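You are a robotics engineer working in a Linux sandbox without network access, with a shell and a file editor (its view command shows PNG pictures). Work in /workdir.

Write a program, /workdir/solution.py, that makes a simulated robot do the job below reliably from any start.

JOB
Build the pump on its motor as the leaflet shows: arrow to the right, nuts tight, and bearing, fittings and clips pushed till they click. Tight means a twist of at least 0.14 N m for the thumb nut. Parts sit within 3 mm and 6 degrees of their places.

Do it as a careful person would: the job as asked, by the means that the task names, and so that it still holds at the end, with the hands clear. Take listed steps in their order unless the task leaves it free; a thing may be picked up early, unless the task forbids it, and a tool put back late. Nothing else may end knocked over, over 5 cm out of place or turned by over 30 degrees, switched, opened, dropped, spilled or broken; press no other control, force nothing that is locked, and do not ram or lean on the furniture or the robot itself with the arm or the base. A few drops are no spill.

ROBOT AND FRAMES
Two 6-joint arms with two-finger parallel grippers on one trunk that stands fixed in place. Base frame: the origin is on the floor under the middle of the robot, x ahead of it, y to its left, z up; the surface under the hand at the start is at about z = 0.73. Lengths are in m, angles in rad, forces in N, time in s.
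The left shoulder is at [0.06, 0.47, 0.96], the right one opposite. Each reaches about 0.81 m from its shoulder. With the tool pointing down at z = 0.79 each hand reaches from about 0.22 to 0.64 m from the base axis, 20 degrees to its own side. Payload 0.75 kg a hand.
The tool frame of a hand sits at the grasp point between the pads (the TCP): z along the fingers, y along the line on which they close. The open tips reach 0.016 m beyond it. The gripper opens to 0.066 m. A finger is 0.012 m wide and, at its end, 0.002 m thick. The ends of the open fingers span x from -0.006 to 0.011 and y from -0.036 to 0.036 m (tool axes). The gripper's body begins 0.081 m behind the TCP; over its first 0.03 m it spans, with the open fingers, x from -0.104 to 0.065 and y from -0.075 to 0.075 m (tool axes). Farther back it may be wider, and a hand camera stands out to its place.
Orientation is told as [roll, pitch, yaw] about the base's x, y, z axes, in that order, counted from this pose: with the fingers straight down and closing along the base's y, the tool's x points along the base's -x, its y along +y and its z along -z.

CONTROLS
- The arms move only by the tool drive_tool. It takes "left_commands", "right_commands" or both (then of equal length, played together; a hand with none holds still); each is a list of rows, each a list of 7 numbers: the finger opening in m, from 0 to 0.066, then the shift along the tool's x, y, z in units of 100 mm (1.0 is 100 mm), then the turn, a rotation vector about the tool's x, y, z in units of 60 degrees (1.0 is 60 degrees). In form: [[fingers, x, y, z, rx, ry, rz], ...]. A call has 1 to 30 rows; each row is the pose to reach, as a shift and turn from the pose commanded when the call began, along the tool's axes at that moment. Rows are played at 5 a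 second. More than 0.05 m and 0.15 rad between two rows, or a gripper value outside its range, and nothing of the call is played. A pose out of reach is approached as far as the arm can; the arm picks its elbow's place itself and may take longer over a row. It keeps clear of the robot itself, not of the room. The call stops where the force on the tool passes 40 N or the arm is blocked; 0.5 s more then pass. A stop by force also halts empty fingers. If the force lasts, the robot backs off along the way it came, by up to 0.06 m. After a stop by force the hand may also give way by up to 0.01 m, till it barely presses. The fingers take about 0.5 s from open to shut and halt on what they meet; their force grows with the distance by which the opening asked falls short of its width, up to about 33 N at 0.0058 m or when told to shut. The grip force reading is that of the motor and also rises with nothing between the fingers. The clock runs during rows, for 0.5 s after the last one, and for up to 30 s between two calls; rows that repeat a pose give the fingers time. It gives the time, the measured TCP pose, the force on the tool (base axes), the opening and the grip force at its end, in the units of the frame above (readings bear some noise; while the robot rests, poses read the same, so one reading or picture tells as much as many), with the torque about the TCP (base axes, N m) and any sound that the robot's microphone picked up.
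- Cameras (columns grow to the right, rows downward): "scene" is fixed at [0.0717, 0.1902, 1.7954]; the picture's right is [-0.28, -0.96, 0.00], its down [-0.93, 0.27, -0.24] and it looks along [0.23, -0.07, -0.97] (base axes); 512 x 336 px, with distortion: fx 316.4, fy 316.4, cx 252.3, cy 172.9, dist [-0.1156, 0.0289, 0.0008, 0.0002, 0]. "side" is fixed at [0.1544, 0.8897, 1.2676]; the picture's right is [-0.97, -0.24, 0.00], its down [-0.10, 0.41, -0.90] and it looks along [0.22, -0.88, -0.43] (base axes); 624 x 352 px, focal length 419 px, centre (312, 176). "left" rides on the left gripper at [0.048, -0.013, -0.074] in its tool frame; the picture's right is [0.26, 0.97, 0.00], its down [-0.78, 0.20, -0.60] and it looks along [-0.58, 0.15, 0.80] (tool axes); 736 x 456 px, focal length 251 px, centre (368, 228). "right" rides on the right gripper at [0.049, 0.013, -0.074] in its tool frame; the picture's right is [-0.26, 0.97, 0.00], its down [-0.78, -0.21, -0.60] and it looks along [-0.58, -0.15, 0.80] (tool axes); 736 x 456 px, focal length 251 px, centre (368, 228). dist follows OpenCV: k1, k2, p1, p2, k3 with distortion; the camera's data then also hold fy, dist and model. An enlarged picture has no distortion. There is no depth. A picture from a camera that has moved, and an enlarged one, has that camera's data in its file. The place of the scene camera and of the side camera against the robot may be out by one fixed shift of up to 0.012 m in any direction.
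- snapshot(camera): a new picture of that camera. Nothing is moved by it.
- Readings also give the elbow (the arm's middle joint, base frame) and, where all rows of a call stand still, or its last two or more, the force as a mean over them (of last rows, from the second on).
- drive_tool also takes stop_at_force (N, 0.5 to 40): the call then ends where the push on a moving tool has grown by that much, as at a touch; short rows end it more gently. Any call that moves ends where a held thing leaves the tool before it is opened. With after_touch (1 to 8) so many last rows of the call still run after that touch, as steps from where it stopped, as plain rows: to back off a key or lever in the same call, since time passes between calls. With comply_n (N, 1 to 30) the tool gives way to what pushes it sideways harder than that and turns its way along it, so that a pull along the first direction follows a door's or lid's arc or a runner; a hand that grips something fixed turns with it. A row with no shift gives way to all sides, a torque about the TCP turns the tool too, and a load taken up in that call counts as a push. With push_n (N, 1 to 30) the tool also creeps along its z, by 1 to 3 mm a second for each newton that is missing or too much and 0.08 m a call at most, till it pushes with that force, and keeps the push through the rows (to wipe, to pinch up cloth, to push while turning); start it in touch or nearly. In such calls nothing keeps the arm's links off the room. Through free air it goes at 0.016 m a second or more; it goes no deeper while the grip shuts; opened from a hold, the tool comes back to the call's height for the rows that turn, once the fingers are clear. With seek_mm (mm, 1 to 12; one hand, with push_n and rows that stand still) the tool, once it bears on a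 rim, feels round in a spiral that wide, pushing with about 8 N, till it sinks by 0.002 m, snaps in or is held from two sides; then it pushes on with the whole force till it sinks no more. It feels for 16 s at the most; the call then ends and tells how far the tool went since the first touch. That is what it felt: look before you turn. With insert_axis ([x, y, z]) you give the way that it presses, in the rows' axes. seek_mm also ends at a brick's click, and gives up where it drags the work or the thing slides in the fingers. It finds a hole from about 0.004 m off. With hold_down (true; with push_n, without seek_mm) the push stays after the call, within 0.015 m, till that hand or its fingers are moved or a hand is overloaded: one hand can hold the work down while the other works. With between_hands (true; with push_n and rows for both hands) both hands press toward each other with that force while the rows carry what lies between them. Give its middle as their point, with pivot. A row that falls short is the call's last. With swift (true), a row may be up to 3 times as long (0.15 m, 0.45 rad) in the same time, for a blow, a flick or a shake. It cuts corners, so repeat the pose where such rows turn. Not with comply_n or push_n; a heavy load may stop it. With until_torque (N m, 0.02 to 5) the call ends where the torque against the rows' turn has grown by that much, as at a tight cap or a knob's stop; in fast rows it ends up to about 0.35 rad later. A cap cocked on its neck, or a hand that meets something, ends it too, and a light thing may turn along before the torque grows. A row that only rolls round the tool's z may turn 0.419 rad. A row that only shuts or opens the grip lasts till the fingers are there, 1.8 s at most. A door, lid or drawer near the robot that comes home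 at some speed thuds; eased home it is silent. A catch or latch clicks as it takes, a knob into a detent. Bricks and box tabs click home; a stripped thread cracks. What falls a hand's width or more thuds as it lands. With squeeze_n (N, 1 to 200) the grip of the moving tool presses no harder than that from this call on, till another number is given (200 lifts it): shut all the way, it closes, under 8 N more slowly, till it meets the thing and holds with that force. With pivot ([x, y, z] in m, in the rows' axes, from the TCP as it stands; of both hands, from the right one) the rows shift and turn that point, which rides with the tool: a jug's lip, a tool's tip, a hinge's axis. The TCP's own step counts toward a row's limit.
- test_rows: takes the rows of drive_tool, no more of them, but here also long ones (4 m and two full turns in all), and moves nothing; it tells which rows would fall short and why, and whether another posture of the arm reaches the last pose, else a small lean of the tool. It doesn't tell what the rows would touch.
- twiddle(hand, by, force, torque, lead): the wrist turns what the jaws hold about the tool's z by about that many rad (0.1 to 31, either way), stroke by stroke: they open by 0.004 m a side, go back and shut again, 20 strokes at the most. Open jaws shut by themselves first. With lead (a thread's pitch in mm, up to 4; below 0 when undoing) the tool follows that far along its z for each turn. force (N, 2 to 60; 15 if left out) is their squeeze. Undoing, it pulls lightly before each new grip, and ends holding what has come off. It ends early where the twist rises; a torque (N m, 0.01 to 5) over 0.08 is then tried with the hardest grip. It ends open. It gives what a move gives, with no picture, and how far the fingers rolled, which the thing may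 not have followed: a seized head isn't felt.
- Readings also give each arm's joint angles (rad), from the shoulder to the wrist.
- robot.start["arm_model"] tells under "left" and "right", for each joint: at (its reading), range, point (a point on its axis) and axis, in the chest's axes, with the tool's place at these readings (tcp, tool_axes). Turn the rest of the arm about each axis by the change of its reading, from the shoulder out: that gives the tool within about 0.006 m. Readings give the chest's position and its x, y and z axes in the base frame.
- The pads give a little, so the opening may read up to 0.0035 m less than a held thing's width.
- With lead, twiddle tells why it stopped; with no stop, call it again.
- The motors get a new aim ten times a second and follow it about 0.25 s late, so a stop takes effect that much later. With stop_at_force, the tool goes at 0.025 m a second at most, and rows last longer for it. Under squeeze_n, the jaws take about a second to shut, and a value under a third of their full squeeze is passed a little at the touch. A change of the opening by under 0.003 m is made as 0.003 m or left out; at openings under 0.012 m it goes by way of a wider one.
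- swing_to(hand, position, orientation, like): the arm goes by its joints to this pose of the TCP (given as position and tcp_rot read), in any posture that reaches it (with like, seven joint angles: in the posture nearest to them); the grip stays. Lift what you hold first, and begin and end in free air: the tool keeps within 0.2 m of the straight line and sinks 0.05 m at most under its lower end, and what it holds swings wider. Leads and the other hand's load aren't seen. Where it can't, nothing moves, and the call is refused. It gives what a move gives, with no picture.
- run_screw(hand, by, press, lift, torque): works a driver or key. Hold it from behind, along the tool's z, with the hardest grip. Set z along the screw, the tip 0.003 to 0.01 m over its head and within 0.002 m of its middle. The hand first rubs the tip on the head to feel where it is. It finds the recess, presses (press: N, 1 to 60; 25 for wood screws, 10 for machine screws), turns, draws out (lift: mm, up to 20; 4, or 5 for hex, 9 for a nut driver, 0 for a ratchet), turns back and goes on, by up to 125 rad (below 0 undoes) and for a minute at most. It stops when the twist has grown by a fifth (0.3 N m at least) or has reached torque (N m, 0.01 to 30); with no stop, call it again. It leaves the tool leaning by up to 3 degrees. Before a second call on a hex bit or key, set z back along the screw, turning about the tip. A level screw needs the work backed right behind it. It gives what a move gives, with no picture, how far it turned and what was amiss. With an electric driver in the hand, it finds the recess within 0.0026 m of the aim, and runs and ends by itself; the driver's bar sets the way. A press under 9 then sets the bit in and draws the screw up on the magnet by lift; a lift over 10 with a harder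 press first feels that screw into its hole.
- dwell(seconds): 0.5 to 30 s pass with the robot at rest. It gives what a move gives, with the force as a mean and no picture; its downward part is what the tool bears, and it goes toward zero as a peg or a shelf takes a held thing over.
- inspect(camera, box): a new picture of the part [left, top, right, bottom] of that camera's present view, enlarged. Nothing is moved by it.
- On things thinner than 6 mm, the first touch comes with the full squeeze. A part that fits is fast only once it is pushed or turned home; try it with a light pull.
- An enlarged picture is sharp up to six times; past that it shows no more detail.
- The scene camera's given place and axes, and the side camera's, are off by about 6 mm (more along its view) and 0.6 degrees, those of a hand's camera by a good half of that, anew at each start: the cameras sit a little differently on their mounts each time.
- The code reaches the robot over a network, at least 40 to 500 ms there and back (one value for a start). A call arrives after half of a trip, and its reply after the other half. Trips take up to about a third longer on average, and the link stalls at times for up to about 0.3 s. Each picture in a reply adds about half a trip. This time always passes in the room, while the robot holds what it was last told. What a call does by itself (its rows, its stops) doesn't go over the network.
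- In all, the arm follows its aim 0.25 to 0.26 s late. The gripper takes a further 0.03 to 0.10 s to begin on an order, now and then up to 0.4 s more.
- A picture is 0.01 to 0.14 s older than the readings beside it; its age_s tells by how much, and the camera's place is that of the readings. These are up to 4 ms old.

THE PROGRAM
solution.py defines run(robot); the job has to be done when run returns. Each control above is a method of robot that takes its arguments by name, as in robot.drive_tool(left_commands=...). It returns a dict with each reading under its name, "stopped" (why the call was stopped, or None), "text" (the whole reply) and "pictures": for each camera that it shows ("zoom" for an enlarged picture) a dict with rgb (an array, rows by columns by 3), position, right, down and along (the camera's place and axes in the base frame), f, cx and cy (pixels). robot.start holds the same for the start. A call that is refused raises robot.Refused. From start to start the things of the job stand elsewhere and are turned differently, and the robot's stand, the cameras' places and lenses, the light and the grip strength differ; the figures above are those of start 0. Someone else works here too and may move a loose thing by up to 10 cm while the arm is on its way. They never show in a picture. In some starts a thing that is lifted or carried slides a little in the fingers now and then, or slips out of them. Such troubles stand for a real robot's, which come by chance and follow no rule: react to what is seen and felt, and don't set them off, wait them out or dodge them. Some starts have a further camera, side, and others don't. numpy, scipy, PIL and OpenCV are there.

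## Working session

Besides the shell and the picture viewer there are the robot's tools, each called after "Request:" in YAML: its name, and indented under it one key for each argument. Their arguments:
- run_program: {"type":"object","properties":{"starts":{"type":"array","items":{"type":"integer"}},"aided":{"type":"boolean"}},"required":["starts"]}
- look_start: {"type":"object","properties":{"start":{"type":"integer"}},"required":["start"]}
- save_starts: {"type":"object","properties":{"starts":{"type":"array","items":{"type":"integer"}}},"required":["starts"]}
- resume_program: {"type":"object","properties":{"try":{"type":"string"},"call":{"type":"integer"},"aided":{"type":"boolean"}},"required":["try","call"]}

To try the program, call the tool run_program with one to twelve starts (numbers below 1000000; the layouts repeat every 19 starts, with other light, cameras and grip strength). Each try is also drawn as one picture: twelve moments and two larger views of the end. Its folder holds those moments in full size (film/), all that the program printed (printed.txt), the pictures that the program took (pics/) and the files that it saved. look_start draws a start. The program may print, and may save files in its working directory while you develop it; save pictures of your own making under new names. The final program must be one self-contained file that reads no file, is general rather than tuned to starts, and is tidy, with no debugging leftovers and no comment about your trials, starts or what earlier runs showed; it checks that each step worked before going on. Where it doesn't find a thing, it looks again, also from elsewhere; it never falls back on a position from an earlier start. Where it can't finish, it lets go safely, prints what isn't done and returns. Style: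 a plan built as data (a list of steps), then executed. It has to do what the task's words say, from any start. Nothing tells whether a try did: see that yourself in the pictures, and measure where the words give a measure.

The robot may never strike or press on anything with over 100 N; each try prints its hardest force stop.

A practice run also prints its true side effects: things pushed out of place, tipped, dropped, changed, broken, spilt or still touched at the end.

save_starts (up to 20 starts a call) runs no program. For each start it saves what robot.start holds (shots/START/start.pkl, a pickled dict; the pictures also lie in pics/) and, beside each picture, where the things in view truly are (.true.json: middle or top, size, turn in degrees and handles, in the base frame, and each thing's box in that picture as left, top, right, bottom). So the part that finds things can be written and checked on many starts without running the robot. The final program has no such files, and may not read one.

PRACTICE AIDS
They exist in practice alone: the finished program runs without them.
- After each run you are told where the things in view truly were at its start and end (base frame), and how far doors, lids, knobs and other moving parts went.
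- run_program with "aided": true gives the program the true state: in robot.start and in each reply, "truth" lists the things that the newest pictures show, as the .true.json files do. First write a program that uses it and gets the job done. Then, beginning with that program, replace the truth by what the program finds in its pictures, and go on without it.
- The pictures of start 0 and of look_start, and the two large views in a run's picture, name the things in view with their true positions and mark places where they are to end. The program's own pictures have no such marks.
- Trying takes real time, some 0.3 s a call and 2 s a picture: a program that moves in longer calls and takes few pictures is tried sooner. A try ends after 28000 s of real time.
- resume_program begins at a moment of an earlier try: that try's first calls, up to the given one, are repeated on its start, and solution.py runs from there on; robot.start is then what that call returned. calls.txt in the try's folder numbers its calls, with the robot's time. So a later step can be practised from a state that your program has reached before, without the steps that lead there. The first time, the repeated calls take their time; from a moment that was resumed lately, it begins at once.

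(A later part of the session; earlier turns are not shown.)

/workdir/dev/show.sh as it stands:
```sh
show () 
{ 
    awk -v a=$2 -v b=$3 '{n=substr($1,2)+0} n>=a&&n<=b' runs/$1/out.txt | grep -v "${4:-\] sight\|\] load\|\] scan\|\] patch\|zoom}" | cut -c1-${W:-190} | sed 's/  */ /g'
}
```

```bash
cd /workdir; source dev/show.sh; P="\] sight\|\] load\|\] scan\|\] patch\|zoom\|miss\|\[('\|s=0\.[0-4]"; W=130 show 064_start41 205 600 "$P\| J " | head -40; echo; W=170 show 065_start39 660 780 "$P" | head -50
```

```text
[205 139s] CHECK bearing housing [-0.22 -0.73 0.48 -0. -0. -0.24]
[206 140s] SAVED bearing_housing call 206 clock None
[206 140s] STEP diaphragm
[206 140s] LEG diaphragm left -30 True 2.24 [410.06 376.6 759.63] 0.0
[210 149s] gone diaphragm [410.06 376.6 759.63]
[225 170s] SETBACK the diaphragm has been moved
[226 170s] SAVED setback1 call 226 clock None
[232 180s] diaphragm 62 s=0.87 z=0.8 n=268 [435.43 400.18 739.7 ]
[233 183s] LEG diaphragm left 142 [[-0.5 -0.86 0.1 ]
[242 195s] grip 0.0549
[244 198s] held [-0.27 -0.12 0.78 0.4 0.7 0.09] [-0.24 0.04 0.69 0.4 0.8 0.13]
[250 213s] LEG diaphragm left -30 True 2.31 [503.77 281.21 758.7 ] 0.0
[255 223s] SETBACK the diaphragm isn't where it was
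[256 224s] SAVED setback2 call 256 clock None
[259 229s] diaphragm 75 s=0.96 z=0.6 n=516 [520.63 302.38 730.91]
[262 233s] LEG diaphragm left 15 True 0.68 [520.61 302.39 736.66] 0.0
[271 243s] grip 0.0552
[273 247s] held [-0.68 -0.6 0.95 0.31 -1.07 0.18] [-1.77 0.05 0.12 0.18 -1.21 0.09]
[301 297s] CHECK diaphragm [-0.46 -0.33 0.35 0. -0. -0.07]
[302 298s] SAVED diaphragm call 302 clock None

[664 703s] grip 0.0182
[666 706s] held [-0.52 -1.19 0.06 0.19 -0.1 -0.06] [ 1.92 -0.22 -0.87 0.02 0.53 -0.02]
[669 717s] J [ 5.9 -6.3 24.1 -0.7 0.7 0. ] F [-0. 0. -0.] [([0.426, -0.084, 0.923], -27.0, 0)]
[671 720s] J [ 0.6 0.6 22.9 0.2 0.1 -0. ] F [2. 2. 0.] [([0.434, -0.079, 0.922], -27.0, 1)]
[673 723s] J [-1.3 1.2 17.7 0.3 0.3 -0. ] F [-0. -0. -0.] [([0.434, -0.077, 0.916], -27.0, 1)]
[675 726s] J [-0.5 0.8 14.4 -0. 0. 0. ] F [-3. -3. -2.] [([0.434, -0.078, 0.913], -27.0, 1)]
[677 729s] J [-0.3 -0.7 2.8 -0.5 0.3 -0. ] F [2. 4. 2.] [([0.432, -0.078, 0.902], -26.0, 0)]
[679 735s] twist 0.23 0.029 [2.4 2.8 5.4] [([0.432, -0.078, 0.901], -108.0, 0)]
[680 736s] J [-1.6 1.1 3.6 0.1 0.1 -0. ] F [2. 3. 5.] [([0.432, -0.078, 0.901], -108.0, 0)]
[681 740s] twist 0.47 -0.02 [2.4 3.4 0.8] [([0.432, -0.078, 0.901], 169.0, 0)]
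[682 741s] J [-0.5 1.9 3.5 -0.4 0.2 0. ] F [2. 3. 1.] [([0.432, -0.078, 0.901], 169.0, 0)]
[683 744s] twist 0.7 -0.069 [ 2.6 0.4 -2.1] [([0.432, -0.078, 0.901], 86.0, 0)]
[684 745s] J [ 0.6 0.9 3. -0. 0.3 0. ] F [ 3. 0. -2.] [([0.432, -0.078, 0.901], 86.0, 0)]
[685 746s] twist 0.74 -0.001 [-0.9 -2.2 -1.3] [([0.432, -0.078, 0.901], 71.0, 0)]
[686 747s] J [ 0.8 0.6 2.9 -0.1 0. -0. ] F [-1. -2. -1.] [([0.432, -0.078, 0.901], 71.0, 0)]
[689 750s] CHECK thumb nut 1 [ 0.68 -0.59 2.29 0.1 0.13 0. ]
[689 753s] STROKES right 0.0 48
[699 769s] twist 0.97 0.075 [-0.8 -1. 2.8] [([0.432, -0.078, 0.901], -10.0, 0)]
[700 772s] twist 1.21 0.025 [-0.4 0.3 2.2] [([0.432, -0.078, 0.901], -94.0, 0)]
[701 775s] twist 1.44 0.036 [ 1.3 0.6 -0.2] [([0.432, -0.078, 0.901], -177.0, 0)]
[702 778s] twist 1.65 0.035 [2.1 0.9 1.2] [([0.432, -0.078, 0.9], 106.0, 0)]
[708 789s] twist 1.89 0.025 [3.2 3. 1.8] [([0.432, -0.078, 0.9], 23.0, 0)]
[709 792s] twist 2.12 0.026 [2.8 3.5 0. ] [([0.432, -0.078, 0.9], -61.0, 0)]
[710 795s] twist 2.35 0.005 [ 1. 0.1 -0.1] [([0.432, -0.078, 0.9], -145.0, 0)]
[711 799s] twist 2.57 0.045 [ 0.2 -0.2 0.8] [([0.432, -0.078, 0.9], 138.0, 0)]
[717 813s] twist 2.8 0.044 [ 2.8 2.5 -0.2] [([0.432, -0.078, 0.899], 54.0, 0)]
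[718 817s] twist 3.03 0.025 [ 1.9 1.3 -0.4] [([0.432, -0.078, 0.899], -29.0, 0)]
[719 821s] twist 3.27 -0.014 [2.2 1.5 0.2] [([0.432, -0.078, 0.899], -113.0, 0)]
[720 825s] twist 3.48 0.035 [1.7 1.8 0. ] [([0.432, -0.078, 0.899], 170.0, 0)]
[726 838s] twist 3.71 0.064 [1. 2.2 0.5] [([0.432, -0.078, 0.899], 86.0, 0)]
[727 842s] twist 3.95 0.036 [3.9 4.5 2. ] [([0.432, -0.078, 0.899], 2.0, 0)]
[728 847s] twist 4.18 -0.045 [-0.1 0.1 0.5] [([0.432, -0.078, 0.898], -82.0, 0)]
[729 851s] twist 4.39 0.015 [ 0. -0.7 0.2] [([0.432, -0.078, 0.898], -159.0, 0)]
[735 864s] twist 4.63 -0.005 [-0.3 0.2 -3.9] [([0.432, -0.078, 0.898], 117.0, 0)]
[736 868s] twist 4.86 0.035 [0.6 2.1 0.5] [([0.432, -0.078, 0.898], 33.0, 0)]
[737 873s] twist 5.09 0.025 [-0.2 -1.3 -0.6] [([0.432, -0.078, 0.898], -52.0, 0)]
[738 877s] twist 5.31 0.015 [ 0.1 -0.1 1.2] [([0.432, -0.078, 0.897], -129.0, 0)]
[744 892s] twist 5.54 0.015 [1.2 0.8 0.3] [([0.432, -0.078, 0.897], 148.0, 0)]
[745 895s] twist 5.62 0.046 [-1.6 0.8 0.2] [([0.432, -0.078, 0.897], 120.0, 0)]
[746 897s] twist 5.7 0.025 [-0.7 0.8 -0.1] [([0.432, -0.078, 0.897], 91.0, 0)]
[747 899s] twist 5.77 0.015 [ 1.9 1.9 -0.2] [([0.432, -0.078, 0.897], 63.0, 0)]
[748 901s] twist 5.85 0.015 [0.6 1.6 0.9] [([0.432, -0.078, 0.897], 35.0, 0)]
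[749 905s] twist 5.93 0.185 [3.4 3.2 2.3] [([0.432, -0.078, 0.897], 7.0, 0)]
[750 909s] twist 5.97 0.205 [ 2.3 3.2 -0.7] [([0.432, -0.078, 0.897], -5.0, 0)]
[751 913s] twist 6.01 0.125 [0.9 2. 1.4] [([0.432, -0.078, 0.897], -6.0, 0)]
[757 926s] twist 6.09 0.265 [-0.4 0.4 0.7] [([0.432, -0.078, 0.897], -7.0, 0)]
[758 930s] twist 6.12 0.055 [-1.3 -0.1 0.8] [([0.432, -0.078, 0.897], -8.0, 0)]
[759 933s] twist 6.16 0.145 [-2.7 -1.6 -0.8] [([0.432, -0.078, 0.897], -8.0, 0)]
[762 937s] TIGHT [0. 0. 0. 0. 0. 0.2 0.27] 6.163888888888887
[763 937s] CHECK thumb nut 1 [-0.03 0.17 -2.31 0.05 -0.53 -0. ]
```

```bash
cd /workdir; ls; ls src dev | head -100; cat dev/final.py; cat dev/build.sh; wc -l src/*.py
```

```text
__pycache__
dev
pics
runs
shots
solution.py
src
start0
dev:
__pycache__
base0.py
build.sh
cal0.pkl
cal3.pkl
cart.pkl
clicks.py
e1.py
e2.py
e3.py
e4.py
ed.py
env.py
final.py
final_057.py
finger.pkl
hook.py
last_dev.py
m.png
m2.png
mont.py
motors.pkl
o.sh
o1.txt
o2.txt
show.sh
side.pkl
src_051
src_057
sum.sh
t1.py
t10.py
t11.py
t12.py
t13.py
t14.py
t15.py
t16.py
t17.py
t18.py
t19.py
t2.py
t20.py
t21.py
t22.py
t23.py
t24.py
t25.py
t26.py
t26b.py
t26c.py
t27.py
t28.py
t3.py
t30.py
t31.py
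t32.py
t33.py
t34.py
t35.py
t36.py
t37.py
t38.py
t39.py
t4.py
t40.py
t41.py
t42.py
t43.py
t44.py
t45.py
t46.py
t47.py
t48.py
t49.py
t5.py
t50.py
t51.py
t52.py
t53.py
t54.py
t55.py
t56.py
t57.py
t58.py
t59.py
t6.py
t60.py
t61.py
t62.py
t63.py
t64.py
t65.py
t7.py
t8.py
t9.py
t90.py
t91.py
t92.py
"""Builds the self-contained solution.py from src, without the development calls."""
import ast,glob,re,sys
DEV={'log','note','keep_scan','trace_move','setback','bends'}
text='\n\n'.join(open(f).read().rstrip('\n')+'\n' for f in sorted(glob.glob('/workdir/src/*.py')))
lines=text.split('\n'); drop=set()
for node in ast.walk(ast.parse(text)):
    if isinstance(node,ast.Expr) and isinstance(node.value,ast.Call) and getattr(node.value.func,'id',None) in DEV:
        drop|=set(range(node.lineno-1,node.end_lineno))
out='\n'.join(l for i,l in enumerate(lines) if i not in drop)
ast.parse(out); assert not re.search(r'\bKK\b|\btr\(',out)
open(sys.argv[1] if len(sys.argv)>1 else '/workdir/solution.py','w').write(out); print(len(out.split('\n')),'lines; longest',max(map(len,out.split('\n'))))
#!/bin/bash
# usage: build.sh [extra dev files]  -> /workdir/solution.py
cd /workdir; { for f in src/*.py; do cat $f; echo; echo; done; for f in "$@"; do cat dev/$f; echo; done; } > solution.py; python3 -m py_compile solution.py && wc -l solution.py
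    34 src/a_head.py
    92 src/b_geom.py
   154 src/c_shape.py
   192 src/d_view.py
   128 src/e_models.py
    64 src/f_kin.py
   165 src/f_parts.py
   282 src/g_arm.py
   154 src/h_sight.py
   263 src/i_bench.py
   217 src/j_route.py
   251 src/k_work.py
   300 src/l_join.py
   123 src/m_screw.py
    40 src/n_plan.py
  2459 total
```

```bash
cd /workdir; python3 dev/final.py dev/final_066.py; sed -n 1,620p dev/final_066.py
```

```text
2459 lines; longest 125
"""Builds the quad pump on its motor.

The arms' readings are too rough for the fits of the job, so every grasp and every joint is
steered by sight: edge models of the parts are fitted to the hand cameras' pictures.
"""
import contextlib
import itertools

import cv2
import numpy as np
from scipy.spatial import ConvexHull, cKDTree
from scipy.spatial.transform import Rotation

MM = 0.001
DEG = np.pi / 180
X, Y, Z = np.eye(3)
HANDS = ("left", "right")
TABLE = 0.73
MOTOR_FOOT = TABLE + 0.002


class Setback(Exception):
    """Something didn't go as meant; the step may be tried again."""

    weight = 1


class Impasse(Setback):
    """A setback that trying again will hardly mend."""

    weight = 3


TROUBLES = (Setback, ValueError, ArithmeticError, LookupError, RuntimeError, cv2.error)


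# ---------------------------------------------------------------- frames


def unit(v):
    v = np.asarray(v, float)
    return v / np.maximum(np.linalg.norm(v, axis=-1, keepdims=True), 1e-12)


def norm(v):
    return float(np.linalg.norm(v))


def wrap(angle):
    return (angle + np.pi) % (2 * np.pi) - np.pi


def rot(vector):
    return cv2.Rodrigues(np.asarray(vector, float))[0]


def rotvec(matrix):
    return Rotation.from_matrix(matrix[:3, :3]).as_rotvec()


def frame(rotation=None, origin=(0, 0, 0)):
    pose = np.eye(4)
    if rotation is not None:
        pose[:3, :3] = rotation[:3, :3]
    pose[:3, 3] = origin
    return pose


def shift(x=0.0, y=0.0, z=0.0):
    return frame(None, (x, y, z))


def turn(vector):
    return frame(rot(vector))


def inv(pose):
    return frame(pose[:3, :3].T, -pose[:3, :3].T @ pose[:3, 3])


def apply(pose, points):
    return np.asarray(points, float) @ pose[:3, :3].T + pose[:3, 3]


def moved(pose, step):
    """The pose shifted by step[:3] and turned about its origin by step[3:], in the outer axes."""
    step = np.concatenate([step, np.zeros(6 - len(step))])
    return frame(rot(step[3:]) @ pose[:3, :3], pose[:3, 3] + step[:3])


def gap(pose, start):
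    """The step that moves start to pose."""
    return np.concatenate([pose[:3, 3] - start[:3, 3], rotvec(pose[:3, :3] @ start[:3, :3].T)])


def blend(start, end, share):
    return moved(start, share * gap(end, start))


def align(a, b):
    """The smallest turn that takes direction a to direction b."""
    axis = np.cross(a, b)
    if norm(axis) < 1e-9 and np.dot(a, b) < 0:
        return rot(np.pi * unit(np.cross(a, X if abs(a[0]) < 0.9 * norm(a) else Y)))
    return rot(unit(axis) * np.arctan2(norm(axis), np.dot(a, b)))


def angle_between(a, b):
    return float(np.arctan2(norm(np.cross(a, b)), np.dot(a, b)))


def heading(v):
    return float(np.arctan2(v[1], v[0]))


def cross_matrix(v):
    return np.array([[0, -v[2], v[1]], [v[2], 0, -v[0]], [-v[1], v[0], 0]])


def spread(shifts, turns, axes=None, lever=None):
    """Covariance of a step, from deviations along the given axes; the turns act through a lever."""
    sigma = np.concatenate([np.broadcast_to(shifts, 3), np.broadcast_to(turns, 3)])
    root = np.diag(sigma)
    if axes is not None:
        root = np.kron(np.eye(2), axes[:3, :3]) @ root
    if lever is not None:
        root[:3] -= cross_matrix(lever) @ root[3:]
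    return root @ root.T


# ---------------------------------------------------------------- edge models


def circle(radius, count, centre=(0, 0), phase=0.0):
    angle = phase + np.arange(count) * 2 * np.pi / count
    return np.column_stack([np.cos(angle), np.sin(angle)]) * radius + centre


def corners(half):
    return [(half, half), (-half, half), (-half, -half), (half, -half)]


class Shape:
    """Sharp edges, round outlines and convex solids of a thing. Built in mm, kept in m."""

    def __init__(self):
        self.points, self.tangents = np.zeros((0, 3)), np.zeros((0, 3))
        self.cones, self.balls, self.solids, self.hulls = [], [], [], []

    def edge(self, points, tangents):
        self.points = np.vstack([self.points, np.asarray(points) * MM])
        self.tangents = np.vstack([self.tangents, unit(tangents)])
        return self

    def line(self, a, b):
        a, b = np.asarray(a, float), np.asarray(b, float)
        count = max(2, int(norm(b - a) / 0.9 + 0.37))
        share = (np.arange(count)[:, None] + 1) / (count + 1)
        return self.edge(a + share * (b - a), np.tile(b - a, (count, 1)))

    def loop(self, polygon, z):
        for a, b in zip(polygon, [*polygon[1:], polygon[0]]):
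            self.line((*a, z), (*b, z))
        return self

    def ring(self, radius, z, centre=(0, 0), keep=None):
        rim = circle(1.0, max(16, 4 * int(radius * 1.8 + 0.37)), phase=0.05)
        rim = rim if keep is None else rim[keep(rim)]
        return self.edge(np.column_stack([rim * radius + centre, np.full(len(rim), z)]),
                         np.column_stack([-rim[:, 1], rim[:, 0], np.zeros(len(rim))]))

    def solid(self, points):
        points = np.asarray(points, float) * MM
        planes = ConvexHull(points).equations
        self.solids.append(planes[np.unique(planes.round(5), axis=0, return_index=True)[1]])
        self.hulls.append(points)
        return self

    def block(self, polygon, low, high):
        return self.solid([(*p, z) for p in polygon for z in (low, high)])

    def prism(self, polygon, low, high):
        for p in polygon:
            self.line((*p, low), (*p, high))
        return self.loop(polygon, low).loop(polygon, high).block(polygon, low, high)

    def flank(self, r0, z0, r1, z1, centre=(0, 0)):
        self.cones.append((shift(*np.multiply((*centre, z0), MM)), r0 * MM, r1 * MM, (z1 - z0) * MM))
        return self

    def drum(self, r0, z0, r1, z1, centre=(0, 0), rims=(True, True)):
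        ends = ((r0, z0), (r1, z1))
        for (r, z), drawn in zip(ends, rims):
            if drawn:
                self.ring(r, z, centre)
        sides = 12 if r0 < 3 else 24
        self.solid([(*p, z) for r, z in ends for p in circle(r, sides, centre)])
        return self.flank(r0, z0, r1, z1, centre)

    def ball(self, radius, centre):
        self.balls.append((np.multiply(centre, MM), radius * MM))
        return self

    def slab(self, half, radius, low, high, rims=(True, True)):
        """A square plate with round corners."""
        inner = half - radius
        for z in itertools.compress((low, high), rims):
            for s in (-half, half):
                self.line((-inner, s, z), (inner, s, z)).line((s, -inner, z), (s, inner, z))
            for c in corners(inner):
                self.ring(radius, z, c, lambda rim: np.all(rim * c > 0, axis=1))
        for c in corners(inner):
            self.flank(radius, low, radius, high, c)
        return self.block([p for c in corners(inner) for p in circle(radius, 12, c)], low, high)

    def add(self, other, pose=np.eye(4), edges=True):
        if edges:
            self.points = np.vstack([self.points, apply(pose, other.points)])
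            self.tangents = np.vstack([self.tangents, other.tangents @ pose[:3, :3].T])
            self.cones += [(pose @ cone[0], *cone[1:]) for cone in other.cones]
            self.balls += [(apply(pose, centre), radius) for centre, radius in other.balls]
        self.solids += [planes @ inv(pose) for planes in other.solids]
        self.hulls += [apply(pose, hull) for hull in other.hulls]
        return self

    def narrowed(self, share):
        """The shape squeezed along its x to that share of its width, without its round outlines."""
        shape, scale = Shape(), np.array([share, 1, 1])
        for hull in self.hulls:
            shape.solid(hull * scale / MM)
        return shape.edge(self.points * scale / MM, self.tangents * scale)

    def outline(self, eye):
        """Points and tangents of the edges and of the round outlines as they lie for this eye."""
        points, tangents = [self.points], [self.tangents]
        for pose, r0, r1, length in self.cones:
            local = apply(inv(pose), eye)
            cosine = (r0 - (r0 - r1) / length * local[2]) / max(norm(local[:2]), 1e-9)
            count = max(1, int(length / 0.9 / MM + 0.37))
            share = (np.arange(count)[:, None] + 0.5) / count
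            for side in (-1, 1):
                angle = heading(local) + side * np.arccos(np.clip(cosine, -1, 1))
                out = np.array([np.cos(angle), np.sin(angle), 0]) * (abs(cosine) < 0.95)
                along = (r1 - r0) * out + length * Z
                points.append(apply(pose, r0 * out + share * along))
                tangents.append(np.tile(pose[:3, :3] @ unit(along), (count, 1)))
        for centre, radius in self.balls:
            axes, rim = align(Z, eye - centre)[:, :2], circle(1.0, 20)
            points.append(centre + radius * rim @ axes.T)
            tangents.append(rim[:, ::-1] * (-1, 1) @ axes.T)
        return np.vstack(points), np.vstack(tangents)

    def hides(self, points, eye, grown):
        """Which of the points lie behind or in a solid that is grown by so much."""
        hidden = np.zeros(len(points), bool)
        rays = eye - points
        for planes, hull in zip(self.solids, self.hulls):
            centre = hull.mean(axis=0)
            size = np.linalg.norm(hull - centre, axis=1).max() + 2 * abs(grown)
            near = np.flatnonzero(~hidden & (np.linalg.norm(np.cross(centre - points, unit(rays)), axis=1) < size))
            rate = rays[near] @ planes[:, :3].T + 1e-12
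            meet = (grown - planes[:, 3] - points[near] @ planes[:, :3].T) / rate
            enter = np.where(rate < 0, meet, 0).max(axis=1, initial=0)
            leave = np.where(rate > 0, meet, 1).min(axis=1, initial=1)
            hidden[near] = enter < leave
        return hidden

    def clearance(self, points):
        """About how far the nearest of the points is from the solids."""
        return min(float((p[:, :3] @ points.T + p[:, 3:]).max(axis=0).min(initial=1)) for p in self.solids)

    def vertices(self):
        return np.vstack(self.hulls)

    def cloud(self, spacing):
        """Points spread over the solids' faces, corners first."""
        points = list(self.hulls)
        for hull in self.hulls:
            for triangle in hull[ConvexHull(hull).simplices]:
                count = int(np.ptp(triangle, axis=0).max() / spacing * 1.5) + 1
                a, b = np.triu_indices(count + 1)
                points.append(np.column_stack([a, b - a, count - b]) @ triangle / count)
        points = np.vstack(points)
        return points[np.unique(np.floor(points / spacing) @ (1, 2 ** 12, 2 ** 24), return_index=True)[1]]


# ---------------------------------------------------------------- pictures and model fitting

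BINS = 12


class View:
    """A picture without distortion, and its camera's pose in some frame."""

    def __init__(self, picture, pose=None):
        self.rgb = np.asarray(picture["rgb"])
        self.f, self.centre = picture["f"], np.array([picture["cx"], picture["cy"]]) - 0.5
        self.size = np.array(self.rgb.shape[1::-1])
        axes = np.array([picture["right"], picture["down"], picture["along"]]).T
        self.pose = frame(Rotation.from_matrix(axes).as_matrix(), picture["position"]) if pose is None else pose
        self.cache = {}

    def placed(self, pose):
        view = object.__new__(View)
        view.__dict__.update(self.__dict__, pose=pose)
        return view

    def project(self, points):
        local = apply(inv(self.pose), points)
        depth = np.maximum(local[..., 2:], 1e-4)
        return self.centre + self.f * local[..., :2] / depth, depth[..., 0]

    def rays(self, pixels):
        flat = (np.asarray(pixels, float) - self.centre) / self.f
        return np.concatenate([flat, np.ones_like(flat[..., :1])], axis=-1) @ self.pose[:3, :3].T

    def on_plane(self, pixels, z):
        rays = self.rays(pixels)
        return self.pose[:3, 3] + rays * (z - self.pose[2, 3]) / np.minimum(rays[..., 2:], -1e-6)

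    def holds(self, pixels, border=3):
        return np.all((pixels > border) & (pixels < self.size - 1 - border), axis=-1)

    def smooth(self):
        if "smooth" not in self.cache:
            self.cache["smooth"] = cv2.GaussianBlur(self.rgb.astype(np.float32), (0, 0), 1.0)
        return self.cache["smooth"]

    def colours(self, points):
        return sample(self.smooth(), self.project(points)[0][None])[0]

    def slopes(self):
        """The picture's slopes along columns and rows, in units of its grain."""
        if "slopes" not in self.cache:
            mix = np.array([[1, 1, 1], [1.5, -1.5, 0], [0.75, 0.75, -1.5]], np.float32)
            image = np.sqrt(self.smooth() + 12) @ mix.T
            pair = [cv2.Sobel(image, cv2.CV_32F, *order, ksize=3) for order in ((1, 0), (0, 1))]
            grain = np.quantile(np.sqrt((pair[0] ** 2 + pair[1] ** 2).sum(axis=2))[::3, ::3], 0.4)
            self.cache["slopes"] = [slope / max(float(grain), 0.4) for slope in pair]
        return self.cache["slopes"]

    def responses(self, cell):
        """For each direction a coarse map of how clearly an edge runs across it nearby."""
        if cell not in self.cache:
            gx, gy = self.slopes()
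            xx, yy, xy = (cv2.blur((a * b).sum(axis=2), (3, 3)) for a, b in ((gx, gx), (gy, gy), (gx, gy)))
            strength = np.sqrt(np.hypot(xx - yy, 2 * xy))
            clear = (strength ** 2 / (strength ** 2 + 16)).astype(np.float32)
            direction = 0.5 * np.arctan2(2 * xy, xx - yy)
            maps = []
            for k in range(BINS):
                facing = np.clip((np.cos(2 * (direction - k * np.pi / BINS)) - 0.7) / 0.25, 0, 1)
                near = cv2.dilate((clear * facing).astype(np.float32), np.ones((cell | 1, cell | 1)))
                near = cv2.GaussianBlur(near, (0, 0), 0.45 * cell)
                maps.append(near[cell // 2::cell, cell // 2::cell])
            maps = np.array(maps)
            self.cache[cell] = maps - 0.5 * cv2.blur(maps.mean(axis=0), (5, 5))
        return self.cache[cell]


def sample(image, pixels):
    return cv2.remap(image, pixels.astype(np.float32), None, cv2.INTER_LINEAR, borderMode=cv2.BORDER_REPLICATE)


class Trace:
    """The model's edge points that a view should show, and the picture's edges beside them."""

    def __init__(self, shape, pose, view, blockers=None, spacing=5, border=4):
        eye = view.pose[:3, 3]
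        own_eye = apply(inv(pose), eye)
        points, tangents = shape.outline(own_eye)
        pixels, depth = view.project(apply(pose, points))
        along = view.project(apply(pose, points + 1e-4 * tangents))[0] - pixels
        length = np.linalg.norm(along, axis=1) * depth / view.f / 1e-4
        index = np.flatnonzero(view.holds(pixels, border) & (depth > 0.01) & (length > 0.15))
        index = index[~shape.hides(points[index], own_eye, -0.06 * MM)]
        if blockers is not None:
            index = index[~blockers.hides(apply(pose, points[index]), eye, 0.8 * MM)]
        cells = np.floor(pixels[index] / spacing) @ (1, 4096)
        index = index[np.sort(np.unique(cells, return_index=True)[1])]
        self.view, self.index, self.points = view, index, points[index]
        self.pixels, self.normals = pixels[index], unit(along[index])[:, ::-1] * (1, -1)
        self.offsets = self.strengths = np.zeros((0, 1))

    def search(self, reach):
        if not len(self.points):
            return self
        steps = np.arange(-reach - 1, reach + 2)
        nx, ny = self.normals.T[:, :, None, None]
        line = self.pixels[:, None] + steps[:, None] * self.normals[:, None]
        beside = self.normals[:, None, ::-1] * (1, -1)
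        gx, gy = (sum(sample(g, line + k * beside) for k in (-2, 0, 2)) / 3 for g in self.view.slopes())
        across = np.linalg.norm(gx * nx + gy * ny, axis=2)
        askew = np.linalg.norm(gx * ny - gy * nx, axis=2)
        before, here, after = across[:, :-2], across[:, 1:-1], across[:, 2:]
        peak = (here >= before) & (here > after) & (here > 1.7) & (askew[:, 1:-1] < 0.5 * here + 0.4)
        strength = np.where(peak & self.view.holds(line[:, 1:-1], 1), here, 0)
        fine = steps[1:-1] + 0.5 * (before - after) / np.minimum(before - 2 * here + after, -1e-6)
        best = np.argsort(-strength, axis=1)[:, :4]
        self.strengths = np.take_along_axis(strength, best, axis=1)
        self.offsets = np.take_along_axis(fine, best, axis=1)
        return self

    def misses(self, pose, scale):
        """For each point the distance in pixels to its likeliest edge, and that edge's weight."""
        pixels = self.view.project(apply(pose, self.points))[0]
        miss = self.offsets - ((pixels - self.pixels) * self.normals).sum(axis=1, keepdims=True)
        clear = self.strengths ** 2 / (self.strengths ** 2 + 9)
        rank = self.strengths / (self.strengths.max(axis=1, keepdims=True) + 1e-9)
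        weight = clear * rank ** 0.3 * np.exp(-0.5 * np.minimum(miss / scale, 30) ** 2)
        best = np.arange(len(miss)), weight.argmax(axis=1)
        return miss[best], weight[best]

    def jacobian(self, pose):
        view, points = self.view, apply(pose, self.points)
        local = apply(inv(view.pose), points)
        slope = np.column_stack([self.normals, -(self.normals * local[:, :2]).sum(axis=1) / local[:, 2]])
        slope = view.f / local[:, 2:] * slope @ view.pose[:3, :3].T
        return np.hstack([slope, np.cross(points - pose[:3, 3], slope)])


class Fit:
    """A model's pose, drawn onto the pictures' edges from a guess and held by a prior."""

    def __init__(self, shape, views, guess, prior, cov, blockers=None, reaches=(10, 5, 3)):
        self.pose, hold = guess, np.linalg.inv(cov)
        for reach in reaches:
            self.traces = [Trace(shape, self.pose, v, blockers).search(reach) for v in views]
            traces = [t for t in self.traces if len(t.points)]
            for scale in np.geomspace(0.6 * reach, max(0.25 * reach, 1.0), 5):
                info, pull = hold.copy(), hold @ gap(prior, self.pose)
                for trace in traces:
                    miss, weight = trace.misses(self.pose, scale)
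                    rows = trace.jacobian(self.pose)
                    weighted = rows.T * weight / (2.0 * scale) ** 2
                    info += weighted @ rows
                    pull += weighted @ miss
                self.pose = moved(self.pose, np.linalg.solve(info, pull))
        weights = np.concatenate([t.misses(self.pose, 1.5)[1] for t in traces] + [np.zeros(0)])
        off = gap(self.pose, prior)
        self.cov, self.count = np.linalg.inv(info), len(weights)
        self.support = float(weights.sum() / (len(weights) + 8))
        self.surprise = float(np.sqrt(off @ hold @ off))
        self.merit = self.support - 0.004 * self.surprise ** 2


def slides(shape, pose, view, reach, blockers=None, cell=4, count=3):
    """The best places for the model when it slides across the picture, as (score, pose)."""
    trace = Trace(shape, pose, view, blockers, spacing=2 * cell, border=-reach // 2)
    if len(trace.points) < 6:
        return []
    span = int(reach / cell) + 1
    pad = 2 * span + 2
    maps = np.pad(view.responses(cell), ((0, 0), (pad, pad), (pad, pad)), constant_values=0.1)
    bins = np.round(np.arctan2(*trace.normals.T[::-1]) * BINS / np.pi).astype(int) % BINS
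    cells = np.round((trace.pixels - cell // 2) / cell).astype(int) + pad - span
    score = sum(maps[k, v:v + 2 * span + 1, u:u + 2 * span + 1] for k, (u, v) in zip(bins, cells))
    score = (score / (len(bins) + 4)).astype(np.float32)
    peaks = np.argwhere(score >= cv2.dilate(score, np.ones((5, 5))))
    middle, depth = view.project(apply(pose, trace.points.mean(axis=0)))
    found = []
    for v, u in sorted(peaks, key=lambda p: -score[tuple(p)])[:count]:
        slide = view.rays(middle + (np.array([u, v]) - span) * cell) - view.rays(middle)
        found.append((float(score[v, u]), moved(pose, slide * depth)))
    return found


def locate(shape, views, guesses, cov, reach, blockers=None, tries=4, prior=None, cell=4, reaches=(16, 10, 5, 3)):
    """The best fit of the model within about `reach` metres of one of the guesses."""
    view, starts = views[0], []
    for guess in guesses:
        pixels = int(min(reach * view.f / view.project(guess[:3, 3])[1], 300)) + 4
        starts += [(*found, guess) for found in slides(shape, guess, view, pixels, blockers, cell)]
    starts.sort(key=lambda start: -start[0])
    starts = [s for s in starts[:tries] if s[0] > 0.7 * starts[0][0]] or [(0, guesses[0], guesses[0])]
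    fits = [Fit(shape, views, pose, guess if prior is None else prior, cov, blockers, reaches)
            for _, pose, guess in starts]
    return max(fits, key=lambda fit: fit.merit)


# ---------------------------------------------------------------- the gripper, the motor and the parts

TIP = np.array([2.4, 0.0, 16.0]) * MM
WIDEST = 0.066
STUDS, STUD_TOP = corners(22), 0.1667
BORES = circle(16, 4)


def box(x0, x1, y0, y1):
    return [(x0, y0), (x1, y0), (x1, y1), (x0, y1)]


def finger(side):
    """One shut finger in the tool's frame: a wedge with a window, on its carriage."""
    def spot(x, z, outer=False):
        return x, side * (min(2.1 + 0.43 * (16 - z), 25) if outer else 0.14 + 0.1 * (16 - z)), z
    tip, root = [(-2.7, 16), (7.4, 16)], [(-18.1, -28), (15.8, -28)]
    shape = Shape().line(spot(*tip[0]), spot(*tip[1])).line(spot(*tip[1], True), spot(*root[1], True))
    for a, b in [*zip(tip, root), ((1.1, -1.9), (-8.0, -28)), ((1.1, -1.9), (6.3, -28))]:
        shape.line(spot(*a), spot(*b))
    heel = [(-18.1, -28), (16, -29), (26, -36), (30, -45), (27, -53), (-24, -46), (-22, -55)]
    for outline in (tip + root, heel, box(-19, 20, -76, -50)):
        shape.solid([spot(*corner, outer) for corner in outline for outer in (False, True)])
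    return shape


FINGERS = {side: finger(side) for side in (-1, 1)}
PALM = (Shape().block(box(-21, 22, -75, 75), -106, -74).block(box(-35, 35, -38, 38), -235, -100)
        .block(box(-106, -30, -28, 28), -140, -92).block(box(22, 67, -27, 27), -112, -62))


def fingers(opening):
    return Shape().add(FINGERS[-1], shift(y=-opening / 2)).add(FINGERS[1], shift(y=opening / 2))


def touches_both(points, opening):
    """Whether each finger has one of the points, which are in the tool's frame, at its pad."""
    return all(FINGERS[side].clearance(points - side * opening / 2 * Y) < 0.003 for side in FINGERS)


def studs_shape():
    shape = Shape()
    for stud in STUDS:
        shape.drum(2.5, 90, 2.5, 164, stud, rims=(False, False)).ball(2.5, (*stud, 163.9))
    return shape


def motor_shape():
    shape = Shape().drum(38, 8, 38, 32).drum(29.5, 32, 29.5, 85, rims=(True, False)).slab(29, 5, 85, 90)
    shape.drum(4, 90, 4, 100.2, rims=(False, True)).ring(3.2, 101)
    for screw in box(-45, 45, -52, 52):
        shape.ring(4.5, 9, screw)
    return shape.add(MOTOR_STUDS)


def plate_shape(low, high, under=(), over=(), centres=BORES):
    """A plate with its stud holes, and rings of the given radii on its two faces."""
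    shape = Shape().slab(29, 5.1, low, high)
    for z, radii in ((low, under), (high, over)):
        for radius, centre in (*itertools.product([3.1], STUDS), *itertools.product(radii, centres)):
            shape.ring(radius, z, centre)
    return shape


def bearing_shape():
    shape = Shape().drum(14.5, 0, 14.5, 13.5).drum(14.5, 13.5, 13.8, 14, rims=(False, False))
    for radius in (13.2, 10.2, 8.95, 4.2):
        shape.ring(radius, 14)
    return shape


def diaphragm_shape():
    shape = plate_shape(7, 11, [], [6.56, 8.63])
    for peg in circle(9.9, 4):
        shape.drum(4.4, 0.5, 4.4, 7, peg)
    return shape


def cartridge_shape():
    shape = Shape().drum(4.5, 0, 6, 1.5, rims=(True, False)).drum(6, 1.5, 6, 16.4)
    return shape.drum(6, 16.4, 5.4, 17, rims=(False, False)).drum(4.7, 17, 3.9, 18)


def cover_shape():
    arrow = [(19.2, 0), (3.9, 9.3), (3.9, 3.15), (-17.1, 3.15), (-17.1, -3.15), (3.9, -3.15), (3.9, -9.3)]
    shape = plate_shape(0, 30, [7.45]).loop(arrow, 30.6)
    port = Shape().drum(9, 29, 9, 37, rims=(True, False)).drum(11.5, 37, 11.5, 40).ring(6.6, 40)
    for side in (-1, 1):
        shape.add(port, frame(rot(side * 90 * DEG * Y), (0, 0, 15 * MM)))
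    return shape


def nut_shape():
    shape = Shape().drum(6, 0, 6, 4.2).ring(10, 4.2).ring(10, 13.6).ring(9.6, 14).flank(10.25, 5, 10.25, 13)
    shape.solid([(*p, z) for r, z in ((10, 4.2), (10, 13.6), (9.6, 14)) for p in circle(r, 24)])
    return shape.ring(2.85, 14).ring(2.85, 0)


def fitting_shape():
    shape = Shape().drum(4.7, 0, 6.2, 1.5).drum(6.2, 1.5, 6.2, 10, rims=(False, True))
    shape.ring(6.3, 3.9).ring(6.3, 5.8).drum(11.1, 10, 11.1, 13).drum(9, 13, 9, 18)
    shape.prism(circle(13.86, 6, phase=30 * DEG), 18, 30).drum(6.1, 30, 6.1, 37)
    return shape.drum(6.9, 37, 6, 44).drum(6.9, 44, 6, 51).drum(6.4, 51, 4.9, 54)


def clip_shape():
    flat = Shape().prism(box(-14, 14, 21.6, 34), -6.5, 6.5)
    for low, high in ((3.6, 6.5), (-6.5, -3.6)):
        flat.prism(box(-14, 14, 18, 21.6), low, high)
        for s in (-1, 1):
            flat.prism([(14 * s, 0), (14 * s, 18), (9.6 * s, 18), (9.6 * s, 2.8), (11.6 * s, 0)], low, high)
    return Shape().add(flat, turn(90 * DEG * X))


def holder_shape():
    shape = Shape().prism(corners(52), 0, 6)
    for nest in corners(26):
        shape.drum(9, 6, 9, 10, nest).ring(6.6, 10, nest)
    return shape


MOTOR_STUDS = studs_shape()
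MOTOR_BODY, MOTOR_PLATE = motor_shape(), Shape().prism(box(-55, 55, -62, 62), 0, 8)
MOTOR = Shape().add(MOTOR_BODY).add(MOTOR_PLATE)
MOTOR_CLOUD = MOTOR.cloud(0.003)
LEAFLET_HALF, LEAFLET_SLOPE = 0.212, np.array([0.5, 0.0, 0.866])
LEAFLET = Shape().solid([(x, y, z) for x, z in ((0, 0), (152, 263), (170, 0)) for y in (-212, 212)])
BASE_PLATE = Shape().block(box(-300, 178, -602, 602), 778, 838)


# ---------------------------------------------------------------- arm geometry

JOINTS = [0, 1, 3, 4, 5, 6]
FINGERS_DOWN = np.diag([-1.0, 1.0, -1.0])


class Linkage:
    """Waist, shoulder, elbow and a spherical wrist, from the robot's own account of them."""

    def __init__(self, model, chest):
```

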